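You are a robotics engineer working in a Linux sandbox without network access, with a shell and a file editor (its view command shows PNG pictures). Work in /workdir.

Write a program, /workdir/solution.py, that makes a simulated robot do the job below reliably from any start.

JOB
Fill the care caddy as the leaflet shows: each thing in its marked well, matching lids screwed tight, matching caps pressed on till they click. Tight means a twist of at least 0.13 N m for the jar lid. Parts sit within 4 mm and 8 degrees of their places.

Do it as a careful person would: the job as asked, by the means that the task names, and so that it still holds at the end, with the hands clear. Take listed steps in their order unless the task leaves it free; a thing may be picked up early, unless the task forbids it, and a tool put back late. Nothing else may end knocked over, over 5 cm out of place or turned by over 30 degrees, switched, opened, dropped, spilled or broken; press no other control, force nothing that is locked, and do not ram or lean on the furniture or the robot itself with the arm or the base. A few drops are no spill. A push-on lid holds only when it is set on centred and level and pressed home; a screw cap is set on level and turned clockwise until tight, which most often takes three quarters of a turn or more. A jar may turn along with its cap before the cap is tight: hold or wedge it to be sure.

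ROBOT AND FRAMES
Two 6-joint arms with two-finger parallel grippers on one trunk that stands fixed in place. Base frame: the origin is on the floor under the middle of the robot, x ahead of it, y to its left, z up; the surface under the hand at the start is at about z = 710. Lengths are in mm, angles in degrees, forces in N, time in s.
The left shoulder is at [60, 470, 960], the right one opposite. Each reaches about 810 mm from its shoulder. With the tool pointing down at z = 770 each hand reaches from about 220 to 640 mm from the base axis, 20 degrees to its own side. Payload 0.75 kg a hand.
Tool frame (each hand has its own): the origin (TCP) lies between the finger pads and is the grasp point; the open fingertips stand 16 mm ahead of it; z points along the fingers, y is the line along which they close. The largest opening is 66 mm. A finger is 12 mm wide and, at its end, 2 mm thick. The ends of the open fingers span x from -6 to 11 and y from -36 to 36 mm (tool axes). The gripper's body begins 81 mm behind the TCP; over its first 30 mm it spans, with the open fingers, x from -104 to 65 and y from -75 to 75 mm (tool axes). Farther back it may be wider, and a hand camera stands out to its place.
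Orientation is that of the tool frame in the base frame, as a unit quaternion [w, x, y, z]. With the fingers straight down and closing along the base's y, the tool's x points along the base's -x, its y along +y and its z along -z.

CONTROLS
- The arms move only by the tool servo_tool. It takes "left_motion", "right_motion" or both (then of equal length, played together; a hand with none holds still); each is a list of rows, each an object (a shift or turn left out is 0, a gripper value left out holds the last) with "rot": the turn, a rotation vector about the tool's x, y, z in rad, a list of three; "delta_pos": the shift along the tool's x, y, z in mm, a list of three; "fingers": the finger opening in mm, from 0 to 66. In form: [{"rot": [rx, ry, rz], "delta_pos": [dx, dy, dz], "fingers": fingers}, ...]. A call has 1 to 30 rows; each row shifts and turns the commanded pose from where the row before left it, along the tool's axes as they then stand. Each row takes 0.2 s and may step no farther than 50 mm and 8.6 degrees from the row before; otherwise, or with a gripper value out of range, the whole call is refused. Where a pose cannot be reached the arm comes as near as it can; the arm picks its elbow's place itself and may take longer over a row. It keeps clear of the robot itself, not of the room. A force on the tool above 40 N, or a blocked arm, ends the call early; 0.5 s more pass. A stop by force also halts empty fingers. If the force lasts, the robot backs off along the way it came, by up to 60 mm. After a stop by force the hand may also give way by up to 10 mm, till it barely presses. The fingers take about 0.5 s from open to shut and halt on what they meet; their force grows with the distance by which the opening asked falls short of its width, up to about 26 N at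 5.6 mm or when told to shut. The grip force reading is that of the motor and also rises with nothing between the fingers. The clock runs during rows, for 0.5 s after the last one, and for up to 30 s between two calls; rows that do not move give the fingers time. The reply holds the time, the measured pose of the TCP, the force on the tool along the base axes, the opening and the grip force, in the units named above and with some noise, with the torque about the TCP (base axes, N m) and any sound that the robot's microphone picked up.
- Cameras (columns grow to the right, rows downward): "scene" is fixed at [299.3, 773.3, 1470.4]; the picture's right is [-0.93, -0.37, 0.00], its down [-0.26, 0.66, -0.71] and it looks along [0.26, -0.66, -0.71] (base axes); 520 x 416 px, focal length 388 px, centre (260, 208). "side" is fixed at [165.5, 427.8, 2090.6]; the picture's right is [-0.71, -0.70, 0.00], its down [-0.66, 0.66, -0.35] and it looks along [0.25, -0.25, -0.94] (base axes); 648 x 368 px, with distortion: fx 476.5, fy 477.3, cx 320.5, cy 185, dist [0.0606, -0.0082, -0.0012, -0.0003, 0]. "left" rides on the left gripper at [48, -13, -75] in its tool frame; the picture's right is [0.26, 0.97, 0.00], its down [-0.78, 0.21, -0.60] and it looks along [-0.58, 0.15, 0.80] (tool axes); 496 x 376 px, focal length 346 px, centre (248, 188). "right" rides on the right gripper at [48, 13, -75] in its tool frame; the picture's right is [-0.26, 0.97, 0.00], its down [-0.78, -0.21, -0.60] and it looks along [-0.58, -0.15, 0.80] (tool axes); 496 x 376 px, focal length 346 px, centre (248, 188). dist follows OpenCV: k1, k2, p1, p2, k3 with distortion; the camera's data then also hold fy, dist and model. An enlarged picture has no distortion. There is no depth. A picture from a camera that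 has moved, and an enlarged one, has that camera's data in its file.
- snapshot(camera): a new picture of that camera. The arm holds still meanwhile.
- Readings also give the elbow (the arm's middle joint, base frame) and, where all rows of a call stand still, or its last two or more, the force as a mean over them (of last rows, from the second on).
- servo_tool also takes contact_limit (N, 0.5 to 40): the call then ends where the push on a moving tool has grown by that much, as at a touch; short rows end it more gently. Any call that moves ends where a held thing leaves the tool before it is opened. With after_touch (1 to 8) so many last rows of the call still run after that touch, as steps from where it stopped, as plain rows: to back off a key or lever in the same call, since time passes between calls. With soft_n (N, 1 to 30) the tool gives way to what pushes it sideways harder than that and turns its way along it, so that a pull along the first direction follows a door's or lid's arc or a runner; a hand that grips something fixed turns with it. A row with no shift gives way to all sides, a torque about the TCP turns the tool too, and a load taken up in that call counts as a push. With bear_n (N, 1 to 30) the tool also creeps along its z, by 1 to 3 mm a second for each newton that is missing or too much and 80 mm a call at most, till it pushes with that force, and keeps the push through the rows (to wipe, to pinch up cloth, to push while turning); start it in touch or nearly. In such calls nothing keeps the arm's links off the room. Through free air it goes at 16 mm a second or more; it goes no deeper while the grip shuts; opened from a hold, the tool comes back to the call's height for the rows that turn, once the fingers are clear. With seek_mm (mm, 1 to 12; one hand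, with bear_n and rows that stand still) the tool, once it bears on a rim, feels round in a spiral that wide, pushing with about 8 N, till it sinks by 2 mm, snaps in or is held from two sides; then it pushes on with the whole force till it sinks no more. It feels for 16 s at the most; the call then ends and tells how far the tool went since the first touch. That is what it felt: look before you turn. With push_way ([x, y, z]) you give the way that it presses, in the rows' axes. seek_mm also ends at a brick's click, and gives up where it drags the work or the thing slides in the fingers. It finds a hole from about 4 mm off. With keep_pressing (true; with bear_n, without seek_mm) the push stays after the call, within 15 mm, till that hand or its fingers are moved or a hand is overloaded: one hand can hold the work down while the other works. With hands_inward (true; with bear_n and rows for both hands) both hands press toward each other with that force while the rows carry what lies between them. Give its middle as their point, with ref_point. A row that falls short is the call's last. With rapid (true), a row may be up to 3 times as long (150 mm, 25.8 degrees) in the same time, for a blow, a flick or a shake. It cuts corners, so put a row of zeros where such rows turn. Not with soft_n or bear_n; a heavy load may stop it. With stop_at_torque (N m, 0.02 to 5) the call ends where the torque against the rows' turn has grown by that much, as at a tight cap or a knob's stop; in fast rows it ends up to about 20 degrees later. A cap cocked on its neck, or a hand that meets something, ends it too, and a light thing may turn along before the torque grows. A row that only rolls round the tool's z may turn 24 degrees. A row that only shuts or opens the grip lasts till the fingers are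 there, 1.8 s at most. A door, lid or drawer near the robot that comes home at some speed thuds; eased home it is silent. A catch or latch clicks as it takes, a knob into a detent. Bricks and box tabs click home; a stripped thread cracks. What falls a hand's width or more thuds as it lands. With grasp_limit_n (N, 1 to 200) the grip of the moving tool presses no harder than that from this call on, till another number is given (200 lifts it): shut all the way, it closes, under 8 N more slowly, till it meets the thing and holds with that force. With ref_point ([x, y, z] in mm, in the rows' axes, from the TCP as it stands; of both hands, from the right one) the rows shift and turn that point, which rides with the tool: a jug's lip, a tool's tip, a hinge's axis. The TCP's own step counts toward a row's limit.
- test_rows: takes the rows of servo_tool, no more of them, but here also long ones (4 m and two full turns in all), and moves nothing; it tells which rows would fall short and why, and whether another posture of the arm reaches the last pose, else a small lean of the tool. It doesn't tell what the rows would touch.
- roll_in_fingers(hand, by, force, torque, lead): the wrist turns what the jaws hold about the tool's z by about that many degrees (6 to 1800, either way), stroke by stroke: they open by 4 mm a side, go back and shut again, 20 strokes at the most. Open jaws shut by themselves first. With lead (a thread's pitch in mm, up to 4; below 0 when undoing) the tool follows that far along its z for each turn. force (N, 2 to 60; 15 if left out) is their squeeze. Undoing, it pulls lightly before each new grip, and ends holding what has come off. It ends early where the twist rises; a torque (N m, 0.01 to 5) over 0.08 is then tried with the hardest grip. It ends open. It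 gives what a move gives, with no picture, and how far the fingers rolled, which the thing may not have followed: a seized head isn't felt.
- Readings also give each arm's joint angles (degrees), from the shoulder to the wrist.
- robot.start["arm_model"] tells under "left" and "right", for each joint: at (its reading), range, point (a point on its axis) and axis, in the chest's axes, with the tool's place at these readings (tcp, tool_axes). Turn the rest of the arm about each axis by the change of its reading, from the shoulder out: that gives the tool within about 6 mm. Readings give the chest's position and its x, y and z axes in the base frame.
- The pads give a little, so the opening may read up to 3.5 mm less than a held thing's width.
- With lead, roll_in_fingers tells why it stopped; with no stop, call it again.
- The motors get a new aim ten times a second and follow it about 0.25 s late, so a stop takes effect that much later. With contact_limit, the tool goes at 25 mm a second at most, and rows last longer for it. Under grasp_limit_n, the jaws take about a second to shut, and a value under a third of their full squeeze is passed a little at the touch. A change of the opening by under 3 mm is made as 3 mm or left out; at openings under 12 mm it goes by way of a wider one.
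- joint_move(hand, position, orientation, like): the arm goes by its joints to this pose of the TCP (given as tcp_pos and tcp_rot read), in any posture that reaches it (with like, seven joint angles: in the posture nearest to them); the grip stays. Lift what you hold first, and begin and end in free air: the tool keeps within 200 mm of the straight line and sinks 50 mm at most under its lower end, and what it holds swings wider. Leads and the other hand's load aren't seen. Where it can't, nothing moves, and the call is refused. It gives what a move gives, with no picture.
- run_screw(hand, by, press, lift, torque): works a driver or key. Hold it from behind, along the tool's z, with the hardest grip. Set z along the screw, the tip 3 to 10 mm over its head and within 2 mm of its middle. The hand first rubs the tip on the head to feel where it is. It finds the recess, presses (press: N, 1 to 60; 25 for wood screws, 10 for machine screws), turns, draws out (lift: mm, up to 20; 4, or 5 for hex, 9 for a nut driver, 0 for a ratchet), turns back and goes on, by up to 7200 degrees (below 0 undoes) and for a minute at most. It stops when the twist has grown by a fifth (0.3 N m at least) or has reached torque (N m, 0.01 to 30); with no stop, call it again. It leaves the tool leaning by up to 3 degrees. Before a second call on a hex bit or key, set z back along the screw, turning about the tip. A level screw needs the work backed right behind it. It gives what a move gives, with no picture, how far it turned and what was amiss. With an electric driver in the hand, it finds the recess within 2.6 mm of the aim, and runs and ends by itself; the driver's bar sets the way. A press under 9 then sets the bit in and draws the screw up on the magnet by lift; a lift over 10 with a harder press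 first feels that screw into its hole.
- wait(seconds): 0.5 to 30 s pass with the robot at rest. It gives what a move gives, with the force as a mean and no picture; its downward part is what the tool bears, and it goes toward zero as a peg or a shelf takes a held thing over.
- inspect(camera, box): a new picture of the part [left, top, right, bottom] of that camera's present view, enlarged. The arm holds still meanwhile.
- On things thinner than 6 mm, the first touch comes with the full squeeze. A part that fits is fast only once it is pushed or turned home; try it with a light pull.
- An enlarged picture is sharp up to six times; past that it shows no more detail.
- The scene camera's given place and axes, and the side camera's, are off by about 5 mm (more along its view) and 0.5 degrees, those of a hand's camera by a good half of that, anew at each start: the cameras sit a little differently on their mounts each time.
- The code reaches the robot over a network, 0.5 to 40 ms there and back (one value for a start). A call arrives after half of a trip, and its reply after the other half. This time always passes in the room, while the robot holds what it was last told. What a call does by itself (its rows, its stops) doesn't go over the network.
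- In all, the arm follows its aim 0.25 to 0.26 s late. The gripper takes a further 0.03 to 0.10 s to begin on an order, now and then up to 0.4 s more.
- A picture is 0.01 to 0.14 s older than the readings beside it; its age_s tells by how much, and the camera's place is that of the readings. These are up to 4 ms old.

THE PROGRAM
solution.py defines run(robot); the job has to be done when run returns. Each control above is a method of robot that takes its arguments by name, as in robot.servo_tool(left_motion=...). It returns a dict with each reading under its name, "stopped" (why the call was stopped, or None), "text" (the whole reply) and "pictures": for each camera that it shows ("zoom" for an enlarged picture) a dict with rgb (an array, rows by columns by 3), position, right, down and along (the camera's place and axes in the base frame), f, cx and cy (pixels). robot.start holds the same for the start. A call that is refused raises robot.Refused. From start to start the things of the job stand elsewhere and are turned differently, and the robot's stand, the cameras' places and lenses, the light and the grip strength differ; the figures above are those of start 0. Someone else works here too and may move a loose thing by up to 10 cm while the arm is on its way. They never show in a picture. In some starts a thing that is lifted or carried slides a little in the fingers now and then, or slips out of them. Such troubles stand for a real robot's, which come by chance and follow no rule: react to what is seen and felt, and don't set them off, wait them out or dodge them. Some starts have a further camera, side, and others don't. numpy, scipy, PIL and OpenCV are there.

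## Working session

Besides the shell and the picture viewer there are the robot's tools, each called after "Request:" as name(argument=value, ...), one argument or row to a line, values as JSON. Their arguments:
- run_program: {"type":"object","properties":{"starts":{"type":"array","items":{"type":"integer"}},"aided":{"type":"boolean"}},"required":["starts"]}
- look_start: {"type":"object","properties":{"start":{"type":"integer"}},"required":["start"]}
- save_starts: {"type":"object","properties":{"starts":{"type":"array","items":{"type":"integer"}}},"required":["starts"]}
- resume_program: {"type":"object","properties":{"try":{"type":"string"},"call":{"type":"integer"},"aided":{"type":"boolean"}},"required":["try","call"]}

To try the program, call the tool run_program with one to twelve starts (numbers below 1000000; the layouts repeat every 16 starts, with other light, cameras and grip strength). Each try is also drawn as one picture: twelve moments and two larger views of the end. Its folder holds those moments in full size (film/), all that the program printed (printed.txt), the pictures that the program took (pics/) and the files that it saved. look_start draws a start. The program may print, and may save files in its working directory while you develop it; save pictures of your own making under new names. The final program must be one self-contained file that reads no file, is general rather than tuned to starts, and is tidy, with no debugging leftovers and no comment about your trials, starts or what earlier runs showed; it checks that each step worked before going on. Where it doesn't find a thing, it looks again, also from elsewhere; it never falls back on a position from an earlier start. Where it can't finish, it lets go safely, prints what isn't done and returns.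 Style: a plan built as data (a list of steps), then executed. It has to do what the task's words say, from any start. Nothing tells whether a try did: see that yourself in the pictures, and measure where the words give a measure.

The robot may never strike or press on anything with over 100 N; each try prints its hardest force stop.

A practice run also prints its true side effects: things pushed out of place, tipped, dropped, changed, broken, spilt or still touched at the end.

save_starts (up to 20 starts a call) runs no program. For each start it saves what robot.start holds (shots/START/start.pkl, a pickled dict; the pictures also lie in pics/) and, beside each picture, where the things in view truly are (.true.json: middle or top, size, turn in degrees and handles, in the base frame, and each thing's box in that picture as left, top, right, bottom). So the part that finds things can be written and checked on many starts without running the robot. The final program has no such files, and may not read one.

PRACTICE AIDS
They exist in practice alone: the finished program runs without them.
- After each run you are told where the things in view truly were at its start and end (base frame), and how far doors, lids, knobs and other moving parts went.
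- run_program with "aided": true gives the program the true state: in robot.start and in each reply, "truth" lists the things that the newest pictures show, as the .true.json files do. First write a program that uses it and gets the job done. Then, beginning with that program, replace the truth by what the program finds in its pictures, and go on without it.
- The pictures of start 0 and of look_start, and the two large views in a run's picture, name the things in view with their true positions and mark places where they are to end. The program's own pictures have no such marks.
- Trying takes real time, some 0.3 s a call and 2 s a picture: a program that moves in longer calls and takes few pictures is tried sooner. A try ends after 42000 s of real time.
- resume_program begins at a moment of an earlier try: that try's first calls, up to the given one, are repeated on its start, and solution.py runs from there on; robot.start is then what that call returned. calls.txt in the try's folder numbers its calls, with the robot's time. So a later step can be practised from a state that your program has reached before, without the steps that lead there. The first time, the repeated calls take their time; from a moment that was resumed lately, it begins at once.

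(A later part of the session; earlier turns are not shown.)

```bash
cd /workdir && cat src/1_geometry* src/2_shapes* src/4_views*
```

```text
"""Fill the sneaker care caddy as its leaflet shows.

The hands calibrate themselves on the caddy, find the parts by fitting their shapes to the
pictures of the hand cameras, and then work through PLAN.  Lengths are in mm, angles in degrees.
"""
import math
from collections import namedtuple
from functools import cached_property
from itertools import product, takewhile

import cv2
import numpy as np
from scipy.ndimage import gaussian_filter1d
from scipy.spatial.transform import Rotation


# ---------------------------------------------------------------- geometry

UP = np.array([0.0, 0.0, 1.0])


class Trouble(Exception):
    """Something did not go as meant; the step may be tried again."""


def norm(v, axis=-1):
    return np.sqrt(np.sum(np.square(v), axis=axis))


def unit(v):
    return np.asarray(v) / (norm(v)[..., None] + 1e-12)


def rot(vector):
    """Rotation matrix of a rotation vector in radians."""
    return cv2.Rodrigues(np.asarray(vector, float))[0]


def rot_vector(R):
    return Rotation.from_matrix(R).as_rotvec()


def rot_x(angle):
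    c, s = math.cos(math.radians(angle)), math.sin(math.radians(angle))
    return np.array([[1, 0, 0], [0, c, -s], [0, s, c]])


def rot_y(angle):
    c, s = math.cos(math.radians(angle)), math.sin(math.radians(angle))
    return np.array([[c, 0, s], [0, 1, 0], [-s, 0, c]])


def rot_z(angle):
    c, s = math.cos(math.radians(angle)), math.sin(math.radians(angle))
    return np.array([[c, -s, 0], [s, c, 0], [0, 0, 1]])


def pose(position=(0, 0, 0), R=None):
    T = np.eye(4)
    T[:3, 3] = position
    if R is not None:
        T[:3, :3] = R
    return T


def inverse(T):
    return pose(-T[:3, :3].T @ T[:3, 3], T[:3, :3].T)


def apply(T, points):
    return np.asarray(points) @ T[:3, :3].T + T[:3, 3]


def shifted(T, offset):
    return pose(T[:3, 3] + offset, T[:3, :3])


def nudged(T, step):
    """T moved by a small step (shift, rotation vector) in its own axes."""
    return T @ pose(step[:3], rot(step[3:]))


def step_between(A, B):
    D = inverse(A) @ B
    return np.r_[D[:3, 3], rot_vector(D[:3, :3])]


def alike(A, B, shift, turn):
    """Whether two poses differ by less than that shift and that turn."""
    step = step_between(A, B)
    return norm(step[:3]) < shift and math.degrees(norm(step[3:])) < turn


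def blend(A, B, share):
    turn = rot_vector(A[:3, :3].T @ B[:3, :3])
    return pose(A[:3, 3] + share * (B[:3, 3] - A[:3, 3]), A[:3, :3] @ rot(share * turn))


def heading(v):
    return math.degrees(math.atan2(v[1], v[0]))


def angle_between(a, b):
    return math.degrees(math.acos(np.clip(unit(a) @ unit(b), -1, 1)))


def pointing(yaw, lean=0.0):
    """Tool axes for fingers that point down and lean forward along the heading yaw."""
    return rot_z(yaw) @ rot_y(180 - lean)
# ---------------------------------------------------------------- the kit

TABLE, MAT, CADDY_TOP = 710.0, 716.0, 744.0
MAT_HALF = np.array([135.0, 410.0])
WELL_DEPTH, WELL_PLAY, WELL_BEVEL = 20.0, 0.7, 1.5


class Shape:
    """A solid made of rounded rectangles stacked along z, with its origin under its middle.

    Each ring is (z, half length, half width, corner radius, paint of the band above it).  It looks the
    same when turned by its period (0: by any angle).  Each grip is (the axis along which the fingers
    close, the point between the pads, the width there); the first ones are preferred.
    """

    def __init__(self, rings, period, grips=()):
        self.period, self.grips = period, grips
        self.round = period == 0
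        self.spins = np.array([pose(R=rot_z(angle)) for angle in range(0, 360, period or 10)])
        self.rings = np.array([r[:4] for r in rings], float)
        self.height = self.rings[:, 0].max()
        self.half = np.r_[self.rings[:, 1:3].max(0), self.height / 2]
        self.middle = UP * self.height / 2
        self.profile = self.rings + np.outer(np.arange(len(rings)) * 1e-4, [1, 0, 0, 0])
        self._mesh([(0, 0.01, 0.01, 0.01, rings[0][4]), *rings, (self.height, 0.01, 0.01, 0.01, None)])

    def _mesh(self, rings):
        angles = np.radians(np.linspace(0, 90, 10)[:-1] if self.round else np.linspace(0, 90, 7))
        arcs = np.concatenate([angles + k * np.pi / 2 for k in range(4)])
        corner = np.repeat([[1, 1], [-1, 1], [-1, -1], [1, -1]], len(angles), 0)
        loop = np.c_[np.cos(arcs), np.sin(arcs)]
        V = np.array([np.c_[corner * [a, b] + 0.999 * r * (loop - corner), np.full(len(arcs), z)]
                      for z, a, b, r, _ in rings])
        W = np.roll(V, -1, 1)
        cross = np.cross(W[1:] - V[:-1], V[1:] - W[:-1])
        self.corners = V[1:-1].reshape(-1, 3)
        self.normals = unit(cross).reshape(-1, 3)
        self.centres = ((V[1:] + V[:-1] + W[1:] + W[:-1]) / 4).reshape(-1, 3)
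        self.paints = np.repeat([r[4] for r in rings[:-1]], len(arcs))
        face = np.arange(len(self.normals)).reshape(-1, len(arcs))
        starts = np.r_[V[1:-1].reshape(-1, 3), V[:-1].reshape(-1, 3)]
        ends = np.r_[W[1:-1].reshape(-1, 3), V[1:].reshape(-1, 3)]
        faces = np.r_[np.c_[face[:-1].ravel(), face[1:].ravel()], np.c_[np.roll(face, 1, 1).ravel(), face.ravel()]]
        length = norm(ends - starts)
        count = np.where(length > 0.8, np.ceil(length / 3), 0).astype(int)
        which = np.repeat(np.arange(len(count)), count)
        share = np.concatenate([(np.arange(n) + 0.5) / n for n in count if n])
        self.edge_points = starts[which] + share[:, None] * (ends - starts)[which]
        self.edge_ways = unit(ends - starts)[which]
        self.edge_faces = faces[which]
        self.edge_lengths = (length / np.maximum(count, 1))[which]
        area = norm(cross).ravel() / 2
        dice = np.random.default_rng(0)
        self.skin_faces = np.searchsorted(np.cumsum(area), (np.arange(400) + 0.5) / 400 * area.sum())
        s, t = dice.random((2, 400, 1))
        low, high = ((A + s * (B - A)) for A, B in (
            (V[:-1].reshape(-1, 3)[self.skin_faces], W[:-1].reshape(-1, 3)[self.skin_faces]),
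            (V[1:].reshape(-1, 3)[self.skin_faces], W[1:].reshape(-1, 3)[self.skin_faces])))
        self.skin = low + t * (high - low)
        self.skin_paints = self.paints[self.skin_faces]
        self.patches = {paint: UP * self.skin[self.skin_paints == paint, 2].mean()
                        for paint in ("own", "dull") if paint in self.skin_paints}

    def rests(self):
        """The ways in which it can lie on a flat top, the likely ones first, with each one's symmetry."""
        side = [(rot_x(90), 360)]
        end = [] if self.period in (0, 90) else [(rot_y(90), 360)]
        return [(np.eye(3), self.period), *side, *end, (rot_x(180), self.period)]

    def lying(self, R, place, level):
        """Its pose with axes R when its middle is over the place and it rests on that level."""
        middle = R @ self.middle
        return pose([place[0] - middle[0], place[1] - middle[1], level - (self.corners @ R[2]).min()], R)

    def distance(self, P):
        """Roughly how far points lie outside the solid (below zero: inside)."""
        z = P[..., 2]
        a, b, r = (np.interp(z, self.profile[:, 0], self.profile[:, k]) for k in (1, 2, 3))
        dx, dy = np.abs(P[..., 0]) - a + r, np.abs(P[..., 1]) - b + r
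        side = np.hypot(np.maximum(dx, 0), np.maximum(dy, 0)) + np.minimum(np.maximum(dx, dy), 0) - r
        end = np.abs(z - self.half[2]) - self.half[2]
        return np.hypot(np.maximum(side, 0), np.maximum(end, 0)) + np.minimum(np.maximum(side, end), 0)

    def hides(self, P, eye, margin=-0.3):
        """Which of the points lie behind the solid as seen from the eye (all in its own frame)."""
        way = unit(eye - P)
        reach = norm(self.half)
        nearest = np.sum((self.middle - P) * way, -1)
        along = np.maximum(nearest - reach, 1.0)[:, None] + 2 * reach * np.linspace(0, 1, 20) ** 1.3
        return (self.distance(P[:, None] + along[..., None] * way[:, None]) < margin).any(1)

    def facing(self, eye):
        return np.sum((eye - self.centres) * self.normals, 1) > 0

    def outline(self, eye):
        """Indices of the edge points that the eye sees as a rim or as a border between paints."""
        front = self.facing(eye)[self.edge_faces]
        paint = self.paints[self.edge_faces]
        rim = front[:, 0] != front[:, 1]
        seen = np.flatnonzero(rim | (front.all(1) & (paint[:, 0] != paint[:, 1])))
        return seen[~self.hides(self.edge_points[seen], eye)]


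def turned(rings, *grips):
    """A round shape from rings (z, radius, paint) and grips (height, width)."""
    return Shape([(z, r, r, r, paint) for z, r, paint in rings], 0, [("y", (0, 0, z), width) for z, width in grips])


def slab(half_length, half_width, height, corner=1):
    return Shape([(z, half_length, half_width, corner, "own") for z in (0, height)], 360)


JAR = Shape([(0, 19, 19, 4, "own"), (1.2, 20, 20, 5, "own"), (34, 20, 20, 5, "own"), (36, 18, 18, 4, "own"),
             (36, 15.5, 15.5, 15.5, "pale"), (43.6, 15.5, 15.5, 15.5, "pale"), (45, 14, 14, 14, "pale"), (45, 13, 13, 13, "own")],
            90, [("y", (0, 0, 31), 40), ("y", (0, 0, 33), 40), ("y", (0, 0, 22), 40)])
BRUSH = Shape([(0, 38, 11, 2, "any"), (20, 38, 11, 2, "any"), (20, 39.5, 12, 5.5, "own"),
               (21.5, 41, 13.5, 7, "own"), (38, 41, 13.5, 7, "own"), (40, 39, 11.5, 5, "own")],
              180, [("y", (0, 0, 33), 27), ("y", (22, 0, 33), 27), ("y", (-22, 0, 33), 27),
                    *[(axis, (x, 0, 20), 40) for axis in "zZ" for x in (-22, 22)]])
ERASER = Shape([(0, 26, 11, 0.5, "own"), (38, 26, 11, 0.5, "own")],
               180, [("y", (0, 0, 32.5), 22), ("x", (0, 0, 32.5), 52), ("y", (12, 0, 32.5), 22), ("y", (-12, 0, 32.5), 22),
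                     ("x", (0, 0, 19), 52), ("y", (0, 0, 19), 22), ("z", (0, 0, 19), 38), ("Z", (0, 0, 19), 38)])
LID = turned([(0, 19.1, "own"), (12.1, 19.1, "own"), (14, 17.7, "own")], (11, 38), (12.5, 38), (7, 38))
DAUBER = turned([(0, 10, "any"), (1, 11.1, "any"), (21.8, 11.1, "dull"), (48, 11.1, "any"), (50, 11.2, "own"),
                 (74, 11.2, "own"), (78, 8.7, "own")], (62, 22), (69, 22))
BOTTLE = turned([(0, 16, "pale"), (1, 17, "pale"), (23, 17, "own"), (65.2, 17, "pale"), (69.4, 17, "pale"), (72.4, 14.2, "pale"),
                 (72.4, 11.3, "pale"), (81, 11.3, "pale"), (83, 9.7, "pale"), (83, 5.9, "pale"), (93, 5.9, "pale"), (94, 5, "pale")],
                (54, 34), (63, 34))
CAP = turned([(0, 15.5, "own"), (24, 15.5, "own"), (26, 12.9, "own")], (16, 31), (20, 31))
CADDY = slab(168, 98, CADDY_TOP - MAT, 10)
SEAT = {LID: 36.0, CAP: 74.0}   # how high a closed lid or cap sits on the part that it closes
THREAD_PITCH, THREAD_RISE = 4.0, 6.3   # a loose lid stands that much higher

# What stands around the mat: x and y ranges from the mat's middle, and the height over the table.
FURNITURE = [(slab((x1 - x0) / 2, (y1 - y0) / 2, height), pose([(x0 + x1) / 2, (y0 + y1) / 2, TABLE - MAT]))
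             for x0, x1, y0, y1, height in [(-135, 135, -410, 410, 6),      # the mat itself
                                            (148, 400, -410, -138, 152),    # parcel
                                            (178, 400, 110, 380, 125),      # shoe box
                                            (198, 400, 15, 465, 400),       # leaflet
                                            (-190, 70, 560, 800, 25),       # tray
                                            (-170, 50, 590, 780, 70)]]      # cloth
PLATFORM = (slab(91, 640, 125), pose([91, 0, TABLE]))   # on which the arms stand

# A part: its shape, its colour, and its well (u, v on the caddy's top) or the part that it closes.
Part = namedtuple("Part", "shape colour well host", defaults=(None, None))
PARTS = {
    "purple jar": Part(JAR, "purple", (-122, -52)),
    "teal jar": Part(JAR, "teal", (-48, -52)),
    "yellow jar": Part(JAR, "yellow", (26, -52)),
    "purple lid": Part(LID, "purple", host="purple jar"),
    "teal lid": Part(LID, "teal", host="teal jar"),
    "yellow lid": Part(LID, "yellow", host="yellow jar"),
    "soft brush": Part(BRUSH, "tan", (-108, 9)),
    "medium brush": Part(BRUSH, "brown", (0, 9)),
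    "stiff brush": Part(BRUSH, "black", (108, 9)),
    "suede eraser": Part(ERASER, "grey", (112, -52)),
    "white dauber": Part(DAUBER, "white", (38, 70)),
    "black dauber": Part(DAUBER, "black", (74, 70)),
    "red dauber": Part(DAUBER, "red", (110, 70)),
    "blue dauber": Part(DAUBER, "blue", (146, 70)),
    "cleaner bottle": Part(BOTTLE, "green", (-128, 70)),
    "protector bottle": Part(BOTTLE, "orange", (-70, 70)),
    "freshener bottle": Part(BOTTLE, "pink", (-12, 70)),
    "green cap": Part(CAP, "green", host="cleaner bottle"),
    "orange cap": Part(CAP, "orange", host="protector bottle"),
    "pink cap": Part(CAP, "pink", host="freshener bottle"),
}
# How paints look (see log_colour): two chroma values, the brightness and how far that may differ.
NEUTRAL = np.float32([0.11, -0.15])
PAINTS = {
    "purple": (0.38, 0.37, 4.3, 0.7), "teal": (-0.58, -0.12, 4.2, 0.7), "yellow": (0.29, -1.2, 4.6, 0.7),
    "green": (-0.49, -0.52, 4.2, 0.7), "orange": (0.66, -0.88, 4.4, 0.7), "pink": (0.63, 0.12, 4.6, 0.7),
    "red": (1.1, -0.2, 4.4, 0.6), "blue": (-0.28, 0.47, 4.4, 0.6), "brown": (0.46, -0.43, 4.3, 0.6),
    "tan": (0.18, -0.37, 5.0, 0.5), "grey": (0.12, -0.2, 4.8, 0.5), "white": (0.09, -0.14, 5.3, 0.35),
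    "black": (0.11, -0.13, 3.85, 0.65), "pale": (0.1, -0.15, 4.95, 0.6), "dull": (0.1, -0.13, 4.5, 0.5),
    "mat": (-0.06, 0.05, 4.55, 0.45), "wood": (0.305, -0.58, 4.85, 0.4),
}
WOOD = (190, 135, 60)
LABEL_PAINT = {
    "purple": (105, 65, 110), "teal": (45, 105, 90), "yellow": (205, 155, 30), "tan": (200, 170, 115),
    "brown": (115, 60, 30), "black": (40, 35, 30), "grey": (185, 165, 130), "white": (230, 210, 175),
    "red": (180, 40, 30), "blue": (55, 70, 125), "green": (55, 115, 55), "orange": (205, 95, 30),
    "pink": (210, 100, 115),
}
# ---------------------------------------------------------------- pictures

def log_colour(rgb):
    """Red against green, blue against green, and brightness; exposure shifts only the last."""
    L = np.log(np.asarray(rgb, np.float32) + 10)
    return np.stack([L[..., 0] - L[..., 1], L[..., 2] - L[..., 1], L.mean(-1)], -1)


def sample(image, pixels, nearest=False):
    """Values of an image at an array of pixels; zero outside it."""
    flat = np.asarray(pixels, np.float32).reshape(-1, 2)
    rows = -(-len(flat) // 1024)
    grid = np.resize(flat, (max(rows, 1), 1024, 2)) if len(flat) > 1024 else flat[None]
    if not len(flat):
        return np.zeros(pixels.shape[:-1] + image.shape[2:], image.dtype)
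    values = cv2.remap(image, grid, None, cv2.INTER_NEAREST if nearest else cv2.INTER_LINEAR)
    return values.reshape(-1, *image.shape[2:])[:len(flat)].reshape(pixels.shape[:-1] + image.shape[2:])


class View:
    """A picture from a hand's camera, which stands where the arm's calibration puts it."""

    def __init__(self, picture, arm):
< truncated lines 317-325 >
....T = self.tool @ self.arm.mount
        self.eye = self.T[:3, 3]
        self.clear = np.ones(self.rgb.shape[:2], np.uint8)
        for side in (-1, 1):
            corners = finger_corners(self.width, side, 1.5).reshape(-1, 4, 3)
            for pair in zip(corners, corners[1:]):
                self.blot(self.clear, apply(self.tool, np.concatenate(pair)))

    def blot(self, mask, points, value=0):
        """Paint the convex hull of the points into a mask."""
        P = apply(inverse(self.T), points)
        if (P[:, 2] > 2).any():
            pixels = P[:, :2] / np.maximum(P[:, 2:], 2) * self.f + self.centre
            cv2.fillConvexPoly(mask, cv2.convexHull(np.int32(np.round(np.clip(pixels, -2e4, 2e4)))), value)

    def project(self, points):
        P = apply(inverse(self.T), points)
        return np.where(P[..., 2:] > 5, P[..., :2] / np.maximum(P[..., 2:], 5) * self.f + self.centre, -1e4)

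    def sees(self, points):
        return sample(self.clear, self.project(points), True) > 0

    def across(self, points, ways):
        """Pixels of points on edges that run along ways, and the edges' normals in the picture."""
        pixels = self.project(points)
        along = unit(self.project(points + 0.1 * ways) - pixels)
        return pixels, along[..., ::-1] * [1, -1]

    def slopes(self, T, points, normals):
        """How the points of a body move along their normals in the picture as T is nudged."""
        M = inverse(self.T) @ T
        P = apply(M, points)
        pull = np.c_[normals, -np.sum(normals * P[:, :2], 1) / P[:, 2]] * self.f / P[:, 2:] @ M[:3, :3]
        return np.c_[pull, np.cross(points, pull)]

    def from_above(self, image, T, scale, half):
        """The plane z = 0 of frame T drawn flat, x to the right and y upward, scale pixels to the mm."""
        K = np.array([[self.f, 0, self.centre[0]], [0, self.f, self.centre[1]], [0, 0, 1]])
        plane = (inverse(self.T) @ T)[:3][:, [0, 1, 3]] @ [[1 / scale, 0, -half[0]], [0, -1 / scale, half[1]], [0, 0, 1]]
        size = int(2 * half[0] * scale), int(2 * half[1] * scale)
        flat = cv2.warpPerspective(image, K @ plane, size, flags=cv2.INTER_LINEAR | cv2.WARP_INVERSE_MAP)
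        flat[plane[2, 0] * np.arange(size[0]) + plane[2, 1] * np.arange(size[1])[:, None] + plane[2, 2] < 5] = 0
        return flat

    @cached_property
    def colour(self):
        return self.rgb.astype(np.float32)

    @cached_property
    def grain(self):
        """The direction of edges, as the cosine and sine of twice their normal's angle, and their strength."""
        L = cv2.GaussianBlur(np.log(self.colour + 20), (0, 0), 0.8)
        gx, gy = cv2.Sobel(L, cv2.CV_32F, 1, 0, scale=1 / 8), cv2.Sobel(L, cv2.CV_32F, 0, 1, scale=1 / 8)
        xx, xy, yy = (gx * gx).mean(2), (gx * gy).mean(2), (gy * gy).mean(2)
        G = np.stack([xx - yy, 2 * xy, xx + yy], -1) / (xx + yy + 0.025 ** 2)[..., None]
        return cv2.GaussianBlur(G, (0, 0), 1.0)

    @cached_property
    def standout(self):
        """How much each pixel differs from its wider surroundings, from 0 to 1."""
        around = cv2.resize(cv2.medianBlur(cv2.pyrDown(self.rgb), 55), self.rgb.shape[1::-1])
        difference = (log_colour(cv2.blur(self.rgb, (3, 3))) - log_colour(around)) * np.float32([2, 2, 1])
        return np.clip(norm(difference) / 0.25 - 0.3, 0, 1)

    def likeness(self, paint):
        """How much each pixel looks like the paint, from 0 to 255; a shine may bleach it."""
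        if paint not in self.paints:
            L = log_colour(cv2.blur(self.rgb, (3, 3)))
            *chroma, brightness, spread = PAINTS[paint]
            tint, seen = np.float32(chroma) - NEUTRAL, L[..., :2] - NEUTRAL - self.arm.cast
            share = np.clip(seen @ tint / (tint @ tint + 1e-3), 0.65, 1.25)
            off = norm(seen - share[..., None] * tint) / (0.07 + 0.08 * norm(tint))
            dim = np.maximum(np.abs(L[..., 2] - brightness) - spread, 0) / 0.15
            likeness = np.uint8(255 * np.exp(-0.5 * (off ** 2 + dim ** 2)))
            self.paints[paint] = cv2.morphologyEx(likeness, cv2.MORPH_CLOSE, np.ones((7, 7)))   # fills lettering
        return self.paints[paint]


def edge_offsets(view, pixels, normals, reach, contrast=None):
    """Along each normal, the offset to the best edge within reach, and that edge's strength.

    With contrast, an edge counts only as far as the colour changes that way across it.
    """
    s = np.arange(-reach - 2, reach + 2.1, 0.5)
    lines = pixels[:, None] + s[:, None] * normals[:, None]
    side = normals[:, None, ::-1] * [1, -1]
    profile = sum(sample(view.colour, lines + k * side) for k in (-1, 0, 1)) / 3
    slope = gaussian_filter1d(profile, 1.5, 1, order=1)
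    strength = norm(slope) if contrast is None else np.sum(slope * contrast[:, None], 2)
    peak = np.zeros(strength.shape, bool)
    peak[:, 3:-3] = (strength[:, 3:-3] >= strength[:, 2:-4]) & (strength[:, 3:-3] > strength[:, 4:-2])
    k = np.clip(np.argmax(peak * np.sqrt(np.maximum(strength, 0)) * np.exp(-0.5 * (s / reach) ** 2), 1), 1, len(s) - 2)
    i = np.arange(len(k))
    a, b, c = strength[i, k - 1], strength[i, k], strength[i, k + 1]
    offsets = s[k] + 0.25 * np.clip((a - c) / np.minimum(a - 2 * b + c, -1e-6), -1, 1)
    level = profile[i, k].mean(1) + 25
    return offsets, np.where(peak[i, k], b / level, 0)


# ---------------------------------------------------------------- the caddy as a landmark

def loop_points(u, v, a, b, round_off, step=3.0):
    """Points and outward normals along a rectangle (less its corners), or a circle if round_off is None."""
    if round_off is None:
        angles = np.arange(0, 2 * np.pi, step / a)
        N = np.c_[np.cos(angles), np.sin(angles), 0 * angles]
        return N * a + [u, v, 0], N
    P, N = [], []
    for sign in (-1, 1):
        for x in np.linspace(round_off - a, a - round_off, 1 + int(2 * a / step)):
            P.append((u + x, v + sign * b, 0))
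            N.append((0, sign, 0))
        for y in np.linspace(round_off - b, b - round_off, 1 + int(2 * b / step)):
            P.append((u + sign * a, v + y, 0))
            N.append((sign, 0, 0))
    return np.array(P, float), np.array(N, float)


class CaddyTop:
    """The wells, labels and border on the caddy's top, as edges to track and as a picture to search for."""

    HALF = np.array([178, 108])

    def __init__(self):
        drawing = np.full((8 * self.HALF[1], 8 * self.HALF[0], 3), (65, 70, 75), np.uint8)
        loops = []

        def add(kind, u, v, a, b, round_off, inside, outside=WOOD):
            P, N = loop_points(u, v, a, b, round_off)
            loops.append((P, N, np.tile(unit(np.subtract(outside, inside)), (len(P), 1)), np.full(len(P), kind)))
            middle, half = 4 * (self.HALF + [u, -v]), 4 * np.array([a, b])
            if round_off is None:
                cv2.circle(drawing, np.int32(middle), int(half[0]), inside, -1)
            else:
                cv2.rectangle(drawing, np.int32(middle - half), np.int32(middle + half), inside, -1)

        add("border", 0, 0, 168, 98, 14, WOOD, (70, 70, 70))
        for part in PARTS.values():
            if part.well:
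                (u, v), (a, b) = part.well, part.shape.half[:2] + WELL_PLAY
                add("well", u, v, a, b, None if part.shape.round else 3, (90, 60, 28))
                add("label", u, v - b - 7.2, {BOTTLE: 22, DAUBER: 16}.get(part.shape, 23), 4.5, 1.5,
                    LABEL_PAINT[part.colour])
        self.points, self.normals, self.contrast, self.kind = (np.concatenate(x) for x in zip(*loops))
        small = cv2.resize(drawing, None, fx=0.125, fy=0.125, interpolation=cv2.INTER_AREA)
        self.pattern = self.details(small, np.ones(small.shape[:2], np.float32))

    @staticmethod
    def details(rgb, valid):
        F, valid = log_colour(rgb) * np.float32([1, 1, 0.7]), valid.astype(np.float32)
        around = cv2.GaussianBlur(F * valid[..., None], (0, 0), 5) / (cv2.GaussianBlur(valid, (0, 0), 5)[..., None] + 1e-3)
        return np.clip(F - around, -0.4, 0.4) * valid[..., None]

    def search(self, view, T, reach, turns):
        """The pose of the top, within reach of T and turned by one of turns, that best fits the picture."""
        best = (-np.inf, T)
        for turn in turns:
            C = T @ pose(R=rot_z(turn))
            half = self.HALF + reach
            flat = view.from_above(view.rgb, C, 0.5, half)
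            valid = view.from_above(view.clear * 255, C, 0.5, half) > 250
            _, score, _, at = cv2.minMaxLoc(cv2.matchTemplate(self.details(flat, valid), self.pattern, cv2.TM_CCORR))
            if score > best[0]:
                best = (score, C @ pose([2 * at[0] - reach, reach - 2 * at[1], 0]))
        return best

    def edges(self, view, T):
        """The edge points as the eye sees them, and how far each can be trusted."""
        eye = apply(inverse(T), view.eye)
        toward = np.sum((eye - self.points) * self.normals, 1)
        well, P = self.kind == "well", self.points.copy()
        P[well] += np.where(toward[well, None] > eye[2], WELL_BEVEL * self.normals[well], -WELL_BEVEL * UP)
        return P, np.where(well, 0.3, 1.0) * ((self.kind != "border") | (toward < 0))

    def fit(self, view, T, reaches, prior, hidden):
        """Refine the pose of the top; returns it, what the picture tells of it, and how many edges showed and were met."""
        start, zoom = T, view.f / 346
        points, trust = self.edges(view, T)
        use = (trust > 0) & view.sees(apply(T, points))
        use[use] = ~hidden(apply(T, points[use]))
        if use.sum() < 25:
            return T, np.zeros((6, 6)), 0, 0
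        points, trust, out, contrast = points[use], trust[use], self.normals[use], self.contrast[use]
        for reach in reaches:
            pixels, normals = view.across(apply(T, points), np.cross(out, UP) @ T[:3, :3].T)
            normals *= np.sign(np.sum((view.project(apply(T, points + 0.1 * out)) - pixels) * normals, 1))[:, None]
            offsets, strength = edge_offsets(view, pixels, normals, reach * zoom, contrast)
            found = pixels + offsets[:, None] * normals
            for _ in range(3):
                miss = np.sum((found - view.project(apply(T, points))) * normals, 1) / zoom
                weight = trust * (strength > 0.012) / (1 + (5 * miss / reach) ** 2) * 0.5
                J = view.slopes(T, points, normals) / zoom
                H = J.T @ (J * weight[:, None])
                T = nudged(T, np.linalg.solve(H + prior, J.T @ (weight * miss) - prior @ step_between(start, T)))
        met = (np.abs(miss) < 0.8) & (strength > 0.012)
        return T, H, len(met), met.sum()


class Calibration:
    """A Kalman filter over both arms' errors and the caddy's place, fed with views of the caddy."""

    ARM_DOUBT = np.r_[4, 4, 2, 1, 0.6, 0.6, 3, 2, 4, 2.5, 2.5, 2.5, np.radians([0.3] * 3)]
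    MODEL_DOUBT = np.r_[0.3, 0.3, 0.4, np.radians([0.07] * 3)]

    def __init__(self, arms):
        self.arms, self.top = arms, CaddyTop()
        self.place = None   # x, y and yaw of the caddy
        self.P = np.diag(np.r_[self.ARM_DOUBT, self.ARM_DOUBT, 0, 0, 0] ** 2)

    @property
    def caddy(self):
        return pose([*self.place[:2], CADDY_TOP], rot_z(self.place[2]))

    def restart(self, T):
        self.place = np.array([T[0, 3], T[1, 3], heading(T[:3, 0])])
        self.P[30:], self.P[:, 30:] = 0, 0
        self.loosen(25, 6)

    def loosen(self, shift, turn):
        self.P[30:, 30:] += np.diag(np.square([shift, shift, turn]))

    def slopes(self, arm, q):
        """How the caddy's pose as the arm's camera sees it changes with the filter's state, and its own scatter."""
        C, camera = self.caddy, arm.tool_at(q) @ arm.mount
        _, points, axes = arm.chain(q + arm.errors[3:9])
        here, R, degree = C[:3, 3], camera[:3, :3], math.radians(1)
        shift = np.r_[np.eye(3), np.zeros((3, 3))]
        joints = np.r_[np.cross(axes, here - points - arm.errors[:3]).T, axes.T] * degree
        mount = np.c_[shift @ R, np.r_[np.cross(R.T, here - camera[:3, 3]).T, R]]
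        J, first = np.zeros((6, 33)), 15 * self.arms.index(arm)
        J[:, first:first + 15] = -np.c_[shift, joints, mount]
        J[0, 30], J[1, 31], J[5, 32] = 1, 1, degree
        own = np.kron(np.eye(2), C[:3, :3].T)
        scatter = own @ mount * self.MODEL_DOUBT
        return own @ J, scatter @ scatter.T

    def worth(self, arm, q):
        """How much a view of the caddy from there would tell; nothing if it is too slanted."""
        if unit((arm.tool_at(q) @ arm.mount - self.caddy)[:3, 3])[2] < 0.55:
            return 0.0
        J, scatter = self.slopes(arm, q)
        return np.linalg.slogdet(J @ self.P @ J.T + scatter)[1] - np.linalg.slogdet(scatter)[1]

    def update(self, view, hidden):
        """Use a view of the caddy; returns whether it is where it was thought to be, or None if too little shows."""
        J, scatter = self.slopes(view.arm, view.q)
        doubt = J @ self.P @ J.T + scatter
        T, spread = self.caddy, math.sqrt(np.trace(doubt[:2, :2]) + 120 ** 2 * doubt[5, 5])
        if spread > 8:
            T = self.top.search(view, T, 60, range(-12, 13, 2))[1]
        if spread > 3:
            prior, reaches, least = np.linalg.inv(9 * doubt), (14, 10, 8, 6, 4, 3, 2, 2), 150 if spread > 8 else 70
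        else:
            prior, reaches, least = np.linalg.inv(4 * doubt), (6, 4, 3, 2, 2), 30
        T, H, shown, met = self.top.fit(view, T, reaches, prior, hidden)
        self.last = (shown, met)  #dbg
        if met < max(0.6 * shown, least):
            return None if 0.6 * shown < least else False
        noise = np.linalg.inv(H + 1e-3 * prior) + scatter
        start = self.state
        seen = inverse(view.T) @ T
        for _ in range(3):
            J = self.slopes(view.arm, view.q)[0]
            miss = step_between(self.caddy, view.T @ seen) + J @ (self.state - start)
            S = J @ self.P @ J.T + noise
            gain = self.P @ J.T @ np.linalg.inv(S)
            self.state = start + gain @ miss
            view.place()
        surprise = miss @ np.linalg.solve(S, miss)
        self.last = (shown, met, surprise)  #dbg
        if surprise > 40:
            self.state = start
            view.place()
            return False
        self.P = self.P - gain @ S @ gain.T
        return True

    def balance(self, view):
        """Take the camera's colour cast from the wood of the caddy."""
        points = apply(self.caddy, [(u, v, 0) for u in range(-160, 161, 4) for v in (-90, -22, 32, 94)])
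        wood = log_colour(sample(view.rgb, view.project(points[view.sees(points)])))
        view.arm.cast = np.median(wood, 0)[:2] - np.float32(PAINTS["wood"][:2])

    @property
    def state(self):
        return np.r_[self.arms[0].errors, self.arms[1].errors, self.place]

    @state.setter
    def state(self, x):
        self.arms[0].errors, self.arms[1].errors, self.place = x[:15], x[15:30], x[30:]
```

```bash
cd /workdir && sed -n 18,36p src/4_views.py && cat src/5_world.py
```

```text
class View:
    """A picture from a hand's camera, which stands where the arm's calibration puts it."""

    def __init__(self, picture, arm):
        self.rgb, self.f = picture["rgb"], picture["f"]
        self.centre = np.array([picture["cx"], picture["cy"]]) - 0.5
        self.arm, self.q, self.width = arm, arm.q, arm.width
        self.paints = {}
        self.place()

    def place(self):
        self.tool = self.arm.tool_at(self.q)
        self.T = self.tool @ self.arm.mount
        self.eye = self.T[:3, 3]
        self.clear = np.ones(self.rgb.shape[:2], np.uint8)
        for side in (-1, 1):
            corners = finger_corners(self.width, side, 1.5).reshape(-1, 4, 3)
# ---------------------------------------------------------------- what stands where

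COMPASS = np.array([rot_z(45 * k)[:2, 0] for k in range(8)]).T


class Thing:
    """A part of the kit; T is its pose, or None while that is not known."""

    def __init__(self, name, part):
        self.name = name
        self.shape, self.colour, self.well, self.host = part
        self.T = None
        self.near = np.array([450, 70, MAT])   # where to look first when it is lost
        self.placed = self.done = False   # at its goal; and also screwed, pressed or pushed home
        self.sought = True   # no search for it is due

    @property
    def middle(self):
        return apply(self.T, self.shape.middle)

    @property
    def tilt_doubt(self):
        """How well its tilt is known: one that rests flat has an axis upright, or lies on its round side."""
        rise = np.abs(self.T[2, :3])
        return 0.3 if rise.max() > 0.9995 or (self.shape.round and rise[2] < 0.03) else 2.0

    def lose(self):
        self.near = self.near if self.T is None else self.middle
        self.T, self.placed, self.done, self.sought = None, False, False, False

    def paint(self, name):
        return self.colour if name == "own" else name


class World:
    """The mat, the caddy and the parts, and how they are found in pictures."""

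    def __init__(self, calibration):
        self.calibration = calibration
        self.things = {name: Thing(name, part) for name, part in PARTS.items()}
        self.mat = None

    @property
    def caddy(self):
        return shifted(self.calibration.caddy, (MAT - CADDY_TOP) * UP)

    def solids(self, but=()):
        """Shape and pose of the caddy and of each part whose place is known."""
        known = [(t.shape, t.T) for t in self.things.values() if t.T is not None and t not in but]
        return known if CADDY in but else known + [(CADDY, self.caddy)]

    def furniture(self):
        return [(shape, self.mat @ T) for shape, T in FURNITURE] + [PLATFORM]

    def filled(self, things):
        """Shape and pose of the caddy and of these parts at their goals."""
        return [(CADDY, self.caddy), *((thing.shape, self.goal(thing)) for thing in things)]

    def loose(self):
        """The parts that are known to stand about."""
        return [thing for thing in self.things.values() if thing.T is not None and not thing.placed]

    def goal(self, thing):
        if thing.host:
            return self.goal(self.things[thing.host]) @ pose(SEAT[thing.shape] * UP)
        return self.calibration.caddy @ pose([*thing.well, -WELL_DEPTH])

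    def track_caddy(self, view):
        """Update the caddy's place from a view, allowing that it was nudged; what is in it moves along."""
        calibration, doubt = self.calibration, self.calibration.P.copy()
        for shift, turn in ((0, 0), (3, 0.8), (25, 6)):
            calibration.loosen(shift, turn)
            seen = calibration.update(view, lambda points: self.hidden(view, points, [CADDY]))
            if seen is not False:
                break
        if not seen:
            calibration.P = doubt
        log('   caddy', seen, shift, calibration.last, calibration.place)  #dbg
        for thing in self.things.values():
            if thing.placed:
                thing.T = self.goal(thing)
        return seen

    def level(self, points):
        """The height of the top that lies under each point."""
        on_mat = (np.abs(apply(inverse(self.mat), points)[..., :2]) < MAT_HALF).all(-1)
        on_caddy = (np.abs(apply(inverse(self.caddy), points)[..., :2]) < CADDY.half[:2]).all(-1)
        return np.where(on_caddy, CADDY_TOP, np.where(on_mat, MAT, TABLE))

    def hidden(self, view, points, but=(), margin=1.0):
        """Which points the eye cannot see for other things."""
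        covered = np.zeros(len(points), bool)
        way = unit(view.eye - points)
        for shape, T in self.solids(but):
            to = apply(T, shape.middle) - points
            along = np.maximum(np.sum(to * way, 1), 0)
            near = ~covered & (norm(to - along[:, None] * way) < norm(shape.half))
            if near.any():
                back = inverse(T)
                covered[near] = shape.hides(apply(back, points[near]), apply(back, view.eye),
                                            -0.3 if shape is CADDY else margin)
        return covered

    def find_mat(self, views):
        best = (-np.inf, None)
        for turn in np.arange(-2, 2.1, 0.5):
            T, half = pose([500, 50, MAT], rot_z(turn)), np.array([300, 640])
            seen = [view.from_above(view.clear * 255, T, 0.5, half) > 250 for view in views]
            blue = sum(s * (view.from_above(view.likeness("mat"), T, 0.5, half) - 110.0) for view, s in zip(views, seen))
            votes = np.float32(blue / np.maximum(sum(seen), 1))
            sums = cv2.boxFilter(votes, -1, np.int32(MAT_HALF), anchor=(0, 0), borderType=cv2.BORDER_CONSTANT)
            _, score, _, at = cv2.minMaxLoc(sums)
            if score > best[0]:
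                corner = np.array([2 * at[0] - 1 - half[0], half[1] - 2 * at[1] + 1])
                best = (score, T @ pose([*corner + MAT_HALF * [1, -1], 0]))
        self.mat = best[1]

    # Fitting a part's shape to pictures

    def outline(self, thing, T, view):
        """The points of the part's outline that this view shows, with their pixels and normals there."""
        shape = thing.shape
        seen = shape.outline(apply(inverse(T), view.eye))
        points = apply(T, shape.edge_points[seen])
        shown = view.sees(points)
        shown[shown] = ~self.hidden(view, points[shown], [thing])
        seen = seen[shown]
        return (shape.edge_points[seen], shape.edge_lengths[seen],
                *view.across(points[shown], shape.edge_ways[seen] @ T[:3, :3].T))

    def scores(self, thing, T, views, shifts=np.zeros((1, 3))):
        """How well edges and colours bear out the part at pose T, for each shift of it."""
        shape, middle = thing.shape, apply(T, thing.shape.middle)
        edge, colour, length, area = np.zeros(len(shifts)), np.zeros(len(shifts)), 0.0, 0.0
        for view in views:
            moves = (view.project(middle + shifts) - view.project(middle))[:, None]
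            _, lengths, pixels, normals = self.outline(thing, T, view)
            doubled = np.c_[normals[:, 0] ** 2 - normals[:, 1] ** 2, 2 * normals[:, 0] * normals[:, 1]]
            outward = normals * np.sign(np.sum((pixels - view.project(middle)) * normals, 1))[:, None]
            sides = lengths[:, None] * np.maximum(outward @ COMPASS, 0) ** 4
            along = np.sum(sample(view.grain, pixels + moves)[..., :2] * doubled, 2) @ sides / (sides.sum(0) + 0.1)
            worth = np.minimum(sides.sum(0), 10)
            edge += np.sqrt(np.maximum(along, 0)) @ worth
            length += worth.sum()
            eye = apply(inverse(T), view.eye)
            weight = np.sum(unit(eye - shape.skin) * shape.normals[shape.skin_faces], 1)
            skin = apply(T, shape.skin)
            shown = (weight > 0.2) & (shape.skin_paints != "any") & view.sees(skin)
            shown[shown] = ~shape.hides(shape.skin[shown], eye) & ~self.hidden(view, skin[shown], [thing])
            weight *= np.where(shape.skin_paints == "own", 1, 0.4)
            for paint in set(shape.skin_paints[shown]):
                these = shown & (shape.skin_paints == paint)
                likeness = view.likeness(thing.paint(paint))
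                colour += sample(likeness, view.project(skin[these]) + moves) @ weight[these] / 255
            area += weight[shown].sum()
        return (edge / (length + 3)) ** 2, colour / (area + 5)

    def fit(self, thing, T, views, prior, reaches=(4, 2.5, 1.5)):
        """Pull the part's outline onto the edges in the views; prior tells how firmly T holds."""
        start = T
        for reach in reaches:
            marks = []
            for view in views:
                points, lengths, pixels, normals = self.outline(thing, T, view)
                if len(points) > 3:
                    scale = view.f / norm(apply(T, thing.shape.middle) - view.eye)
                    offsets, strength = edge_offsets(view, pixels, normals, max(reach * scale, 2))
                    trust = lengths / 12 * strength / (strength + 0.02) / (0.1 + (0.6 / scale) ** 2)
                    marks.append((view, points, normals, pixels + offsets[:, None] * normals, scale, trust))
            for _ in range(3):
                H, pull = prior.copy(), -prior @ step_between(start, T)
                for view, points, normals, found, scale, trust in marks:
                    miss = np.sum((found - view.project(apply(T, points))) * normals, 1) / scale
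                    weight = trust / (1 + (2.5 * miss / reach) ** 2) ** 2
                    J = view.slopes(T, points, normals) / scale
                    H += J.T @ (J * weight[:, None])
                    pull += J.T @ (weight * miss)
                T = nudged(T, np.linalg.solve(H, pull))
        return T

    def fit_resting(self, thing, T, views, shift, turn):
        """Fit a part within these shifts and turns from T; a brush is turned so that its bristles are the rough half."""
        T = self.fit(thing, T, views, firmness(T, shift, turn, pivot=thing.shape.middle))
        if thing.shape is BRUSH and self.roughness(thing, T, views, 10) < self.roughness(thing, T, views, 30) - 0.1:
            T = T @ pose(BRUSH.height * UP, rot_x(180))
            T = self.fit(thing, T, views, firmness(T, shift, turn, pivot=BRUSH.middle))
        return T

    def roughness(self, thing, T, views, height):
        """How rough the sides of a part look about that height, from 0 to 1."""
        shape, total, area = thing.shape, 1.0, 2.0
        normals, skin = shape.normals[shape.skin_faces], apply(T, shape.skin)
        band = (np.abs(normals[:, 2]) < 0.1) & (np.abs(shape.skin[:, 2] - height) < 6.5)
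        for view in views:
            weight = np.sum(unit(apply(inverse(T), view.eye) - shape.skin) * normals, 1)
            shown = band & (weight > 0.25) & view.sees(skin)
            shown[shown] = ~self.hidden(view, skin[shown], [thing])
            total += sample(view.grain, view.project(skin[shown]))[:, 2] @ weight[shown]
            area += weight[shown].sum()
        return total / area

    def resting(self, shape, R, place):
        """The poses in which a part may rest with its middle over the place: flat, or tipped over the mat's edge."""
        place = np.r_[place[:2], MAT]
        flat, here = shape.lying(R, place, max(self.level(place), MAT)), apply(inverse(self.mat), place)
        beyond = np.abs(here[:2]) - MAT_HALF
        k = np.argmax(beyond)
        if beyond[k] < -4 or self.level(place) == CADDY_TOP:
            return [flat]
        out, corners = self.mat[:3, k] * np.sign(here[k]), apply(flat, shape.corners)
        foot = (corners[corners[:, 2] < MAT + 2] - place) @ out + beyond[k]
        poses = [flat] if beyond[k] < 4 else []
        if foot.min() < 3 and foot.max() > 10:
            tip, rise = 0.0, apply(flat, shape.middle)[2] - MAT
            for _ in range(4):
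                tip = math.atan2(MAT - TABLE, max(foot.max() * math.cos(tip) - rise * math.sin(tip), 0.8 * np.ptp(foot) / 2))
            poses.append(shape.lying(rot(np.cross(UP, out) * tip) @ R, place, TABLE))
        if foot.min() > -3 or not poses:
            poses.append(shape.lying(R, place, TABLE))
        return poses

    def settle(self, thing, R, place, views):
        """The best score and pose of a part that rests near the place with about these axes."""
        best = (0.0, None)
        for T in self.resting(thing.shape, R, place):
            tipped = angle_between(T[2, :3], R[2]) > 1
            T = self.fit_resting(thing, T, views, [8, 8, 0.7], [2 if tipped else 0.2] * 2 + [12])
            score = self.score(thing, T, views)
            if score > best[0]:
                best = (score, T)
        return best

    def seeds(self, thing, paint, views, height, around, radius, on_caddy):
        """Free places over which the paint stands out at that height in most views."""
        T, half = pose([*around[:2], height]), np.broadcast_to(radius, 2)
        rows, columns = np.indices(half[::-1])
        places = apply(T, np.stack([2 * columns - half[0], half[1] - 2 * rows, 0 * rows], -1))
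        votes, voters = 0.0, 0.2
        for view in views:
            steep = 1 / (1 + ((places[0, :, 0] - view.eye[0]) ** 2 + (places[:, :1, 1] - view.eye[1]) ** 2)
                         / (view.eye[2] - height) ** 2) ** 2
            weight = np.float32(steep) * (view.from_above(view.clear * 255, T, 0.5, half) > 250)
            votes = votes + weight * view.from_above(view.likeness(paint) * view.standout, T, 0.5, half)
            voters = voters + weight
        free = self.in_reach(places) & ((self.level(places) == CADDY_TOP) == on_caddy)
        for shape, S in self.solids([thing, CADDY]) + self.furniture()[1:]:
            middle = apply(S, shape.middle)
            near = norm((places - middle)[..., :2]) < norm(shape.half)
            free[near] &= shape.distance(apply(inverse(S), places[near] + UP * (middle[2] - height))) > 2
        votes = cv2.GaussianBlur(np.float32(votes / voters * free), (0, 0), 0.3 * thing.shape.half[:2].mean())
        peaks = free & (votes == cv2.dilate(votes, np.ones((13, 13)))) & (votes > max(10, 0.3 * votes.max()))
        return places[peaks][np.argsort(-votes[peaks])][:12 if paint in ("black", "dull") else 4]

    def in_reach(self, places):
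        x, y, _ = np.moveaxis(apply(inverse(self.mat), places), -1, 0)
        return (x < MAT_HALF[0] + 45) & (np.abs(y) < MAT_HALF[1] + 150) & (places[..., 0] > 180)

    def search(self, thing, views, around, radius, way, on_caddy=False):
        """The best score and pose of the part within the radius, lying in this way."""
        shape, (rest, period), guesses = thing.shape, way, []
        steps = np.linspace(-1, 1, 19) * max(12, 0.55 * shape.half[0])
        grid = np.array([(x, y, 0) for x in steps for y in steps])
        for paint, patch in shape.patches.items():
            height = apply(shape.lying(rest, (0, 0), CADDY_TOP if on_caddy else MAT - 2), patch)[2]
            for seed in self.seeds(thing, thing.paint(paint), views, height, around, radius, on_caddy):
                near = self.best_views(views, seed, 3)
                for yaw in range(0, max(period, 1), 15):
                    R = rot_z(yaw) @ rest
                    T = shape.lying(R, seed + R @ (shape.middle - patch), self.level(seed))
                    edge, colour = self.scores(thing, T, near, grid)
                    score = (edge + 0.05) * colour
                    guesses.append((score.max(), R, apply(T, shape.middle) + grid[score.argmax()]))
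        guesses.sort(key=lambda guess: -guess[0])
        fits = [self.settle(thing, R, middle, self.best_views(views, middle, 6)) for _, R, middle in guesses[:4]]
        return max([(0.0, None), *fits], key=lambda fit: fit[0])

    def refit(self, thing, view):
        """The pose of a resting part in a close view, which may show it some way off."""
        T, shape = thing.T, thing.shape
        T = self.fit_resting(thing, T, [view], [4, 4, 1], [thing.tilt_doubt] * 2 + [5])
        way = max(shape.rests(), key=lambda way: way[0][2] @ T[2, :3] if not shape.round else -abs(way[0][2, 2] - T[2, 2]))
        score, other = self.search(thing, [view], thing.middle, 50, way, self.level(thing.middle) == CADDY_TOP)
        return other if score > 1.15 * self.score(thing, T, [view]) + 0.02 else T

    def fit_held(self, thing, T, view, shift, swing):
        """The pose of a held part, within that shift and that swing about the pads from T."""
        prior = firmness(T, [shift, 1, shift], [1.5, swing, 1.5], view.tool[:3, :3], apply(inverse(T) @ view.tool, PAD))
        return self.fit(thing, T, [view], prior, (3, 2, 1.2, 0.8))

    def search_held(self, thing, T, view):
        """The pose of a held part, which may have slid or swung far between the pads."""
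        axes, pad = view.tool[:3, :3], apply(view.tool, PAD)
        grid = np.array([(x, 0, z) for x in np.arange(-6, 6.1, 1.5) for z in (-1.5, 0, 1.5)]) @ axes.T
        down, guesses = -(UP - axes[2, 1] * axes[:, 1]), []
        for swing, slid in product(range(-36, 37, 6), (-4, 0, 4, 8, 13, 18)):
            S = shifted(pose(pad, rot(axes[:, 1] * math.radians(swing))) @ pose(-pad) @ T, slid * down)
            edge, colour = self.scores(thing, S, [view], grid)
            guesses.append((likely(edge, colour).max(), shifted(S, grid[likely(edge, colour).argmax()])))
        guesses.sort(key=lambda guess: -guess[0])
        fits = [self.fit_held(thing, T, view, 2, 2), *(self.fit_held(thing, S, view, 3, 4) for _, S in guesses[:3])]
        worth = [self.shows(thing, S, [view]) for S in fits] * np.array([1.2, 1, 1, 1])
        log('   held', worth)  #dbg
        return fits[worth.argmax()]

    def score(self, thing, T, views):
        edge, colour = self.scores(thing, T, views)
        return edge[0] * colour[0]

    def shows(self, thing, T, views):
        """How well close views bear out the part at pose T."""
        edge, colour = self.scores(thing, T, views)
        self.last = (edge[0], colour[0])  #dbg
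        return likely(edge[0], colour[0])

    def shows_in_place(self, thing, views):
        """How well the views bear out the part at its goal; a lid may still stand higher."""
        rise = THREAD_RISE / 2 * (thing.shape is LID)
        goal = shifted(self.goal(thing), rise * UP)
        T = self.fit(thing, goal, views, firmness(goal, [2, 2, 1.5 + rise], [2, 2, 2]))
        log('in place', thing.name, self.shows(thing, T, views), self.last, (T - self.goal(thing))[:3, 3], angle_between(T[:3, 2], UP))  #dbg
        draw(self, thing, T, views[0], 'place')  #dbg
        return self.shows(thing, T, views) * alike(T, goal, 4.5 + rise, 6)

    @staticmethod
    def best_views(views, point, count):
        """The views that show most of the space around the point, the nearer the better."""
        cloud = point + 20 * np.r_[np.eye(3), -np.eye(3)]
        worth = [view.sees(cloud).mean() ** 3 * unit(view.eye - point)[2] / norm(view.eye - point) for view in views]
        return [views[k] for k in np.argsort(worth)[::-1][:count] if worth[k] > 0.25 * max(worth)]


def likely(edge, colour):
    """The score in a close view, where glare, shade and exposure may change a colour beyond recognition."""
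    return edge * (0.35 + 0.65 * colour)


def firmness(T, shift, turn, axes=np.eye(3), pivot=np.zeros(3)):
    """Weights that hold pose T within these shifts (mm) of its pivot and turns (degrees) about the axes."""
    own = np.kron(np.eye(2), axes.T @ T[:3, :3])
    own[:3, 3:] = own[:3, :3] @ np.cross(np.eye(3), pivot).T
    return own.T @ np.diag(1 / np.r_[shift, np.radians(turn)] ** 2) @ own
```

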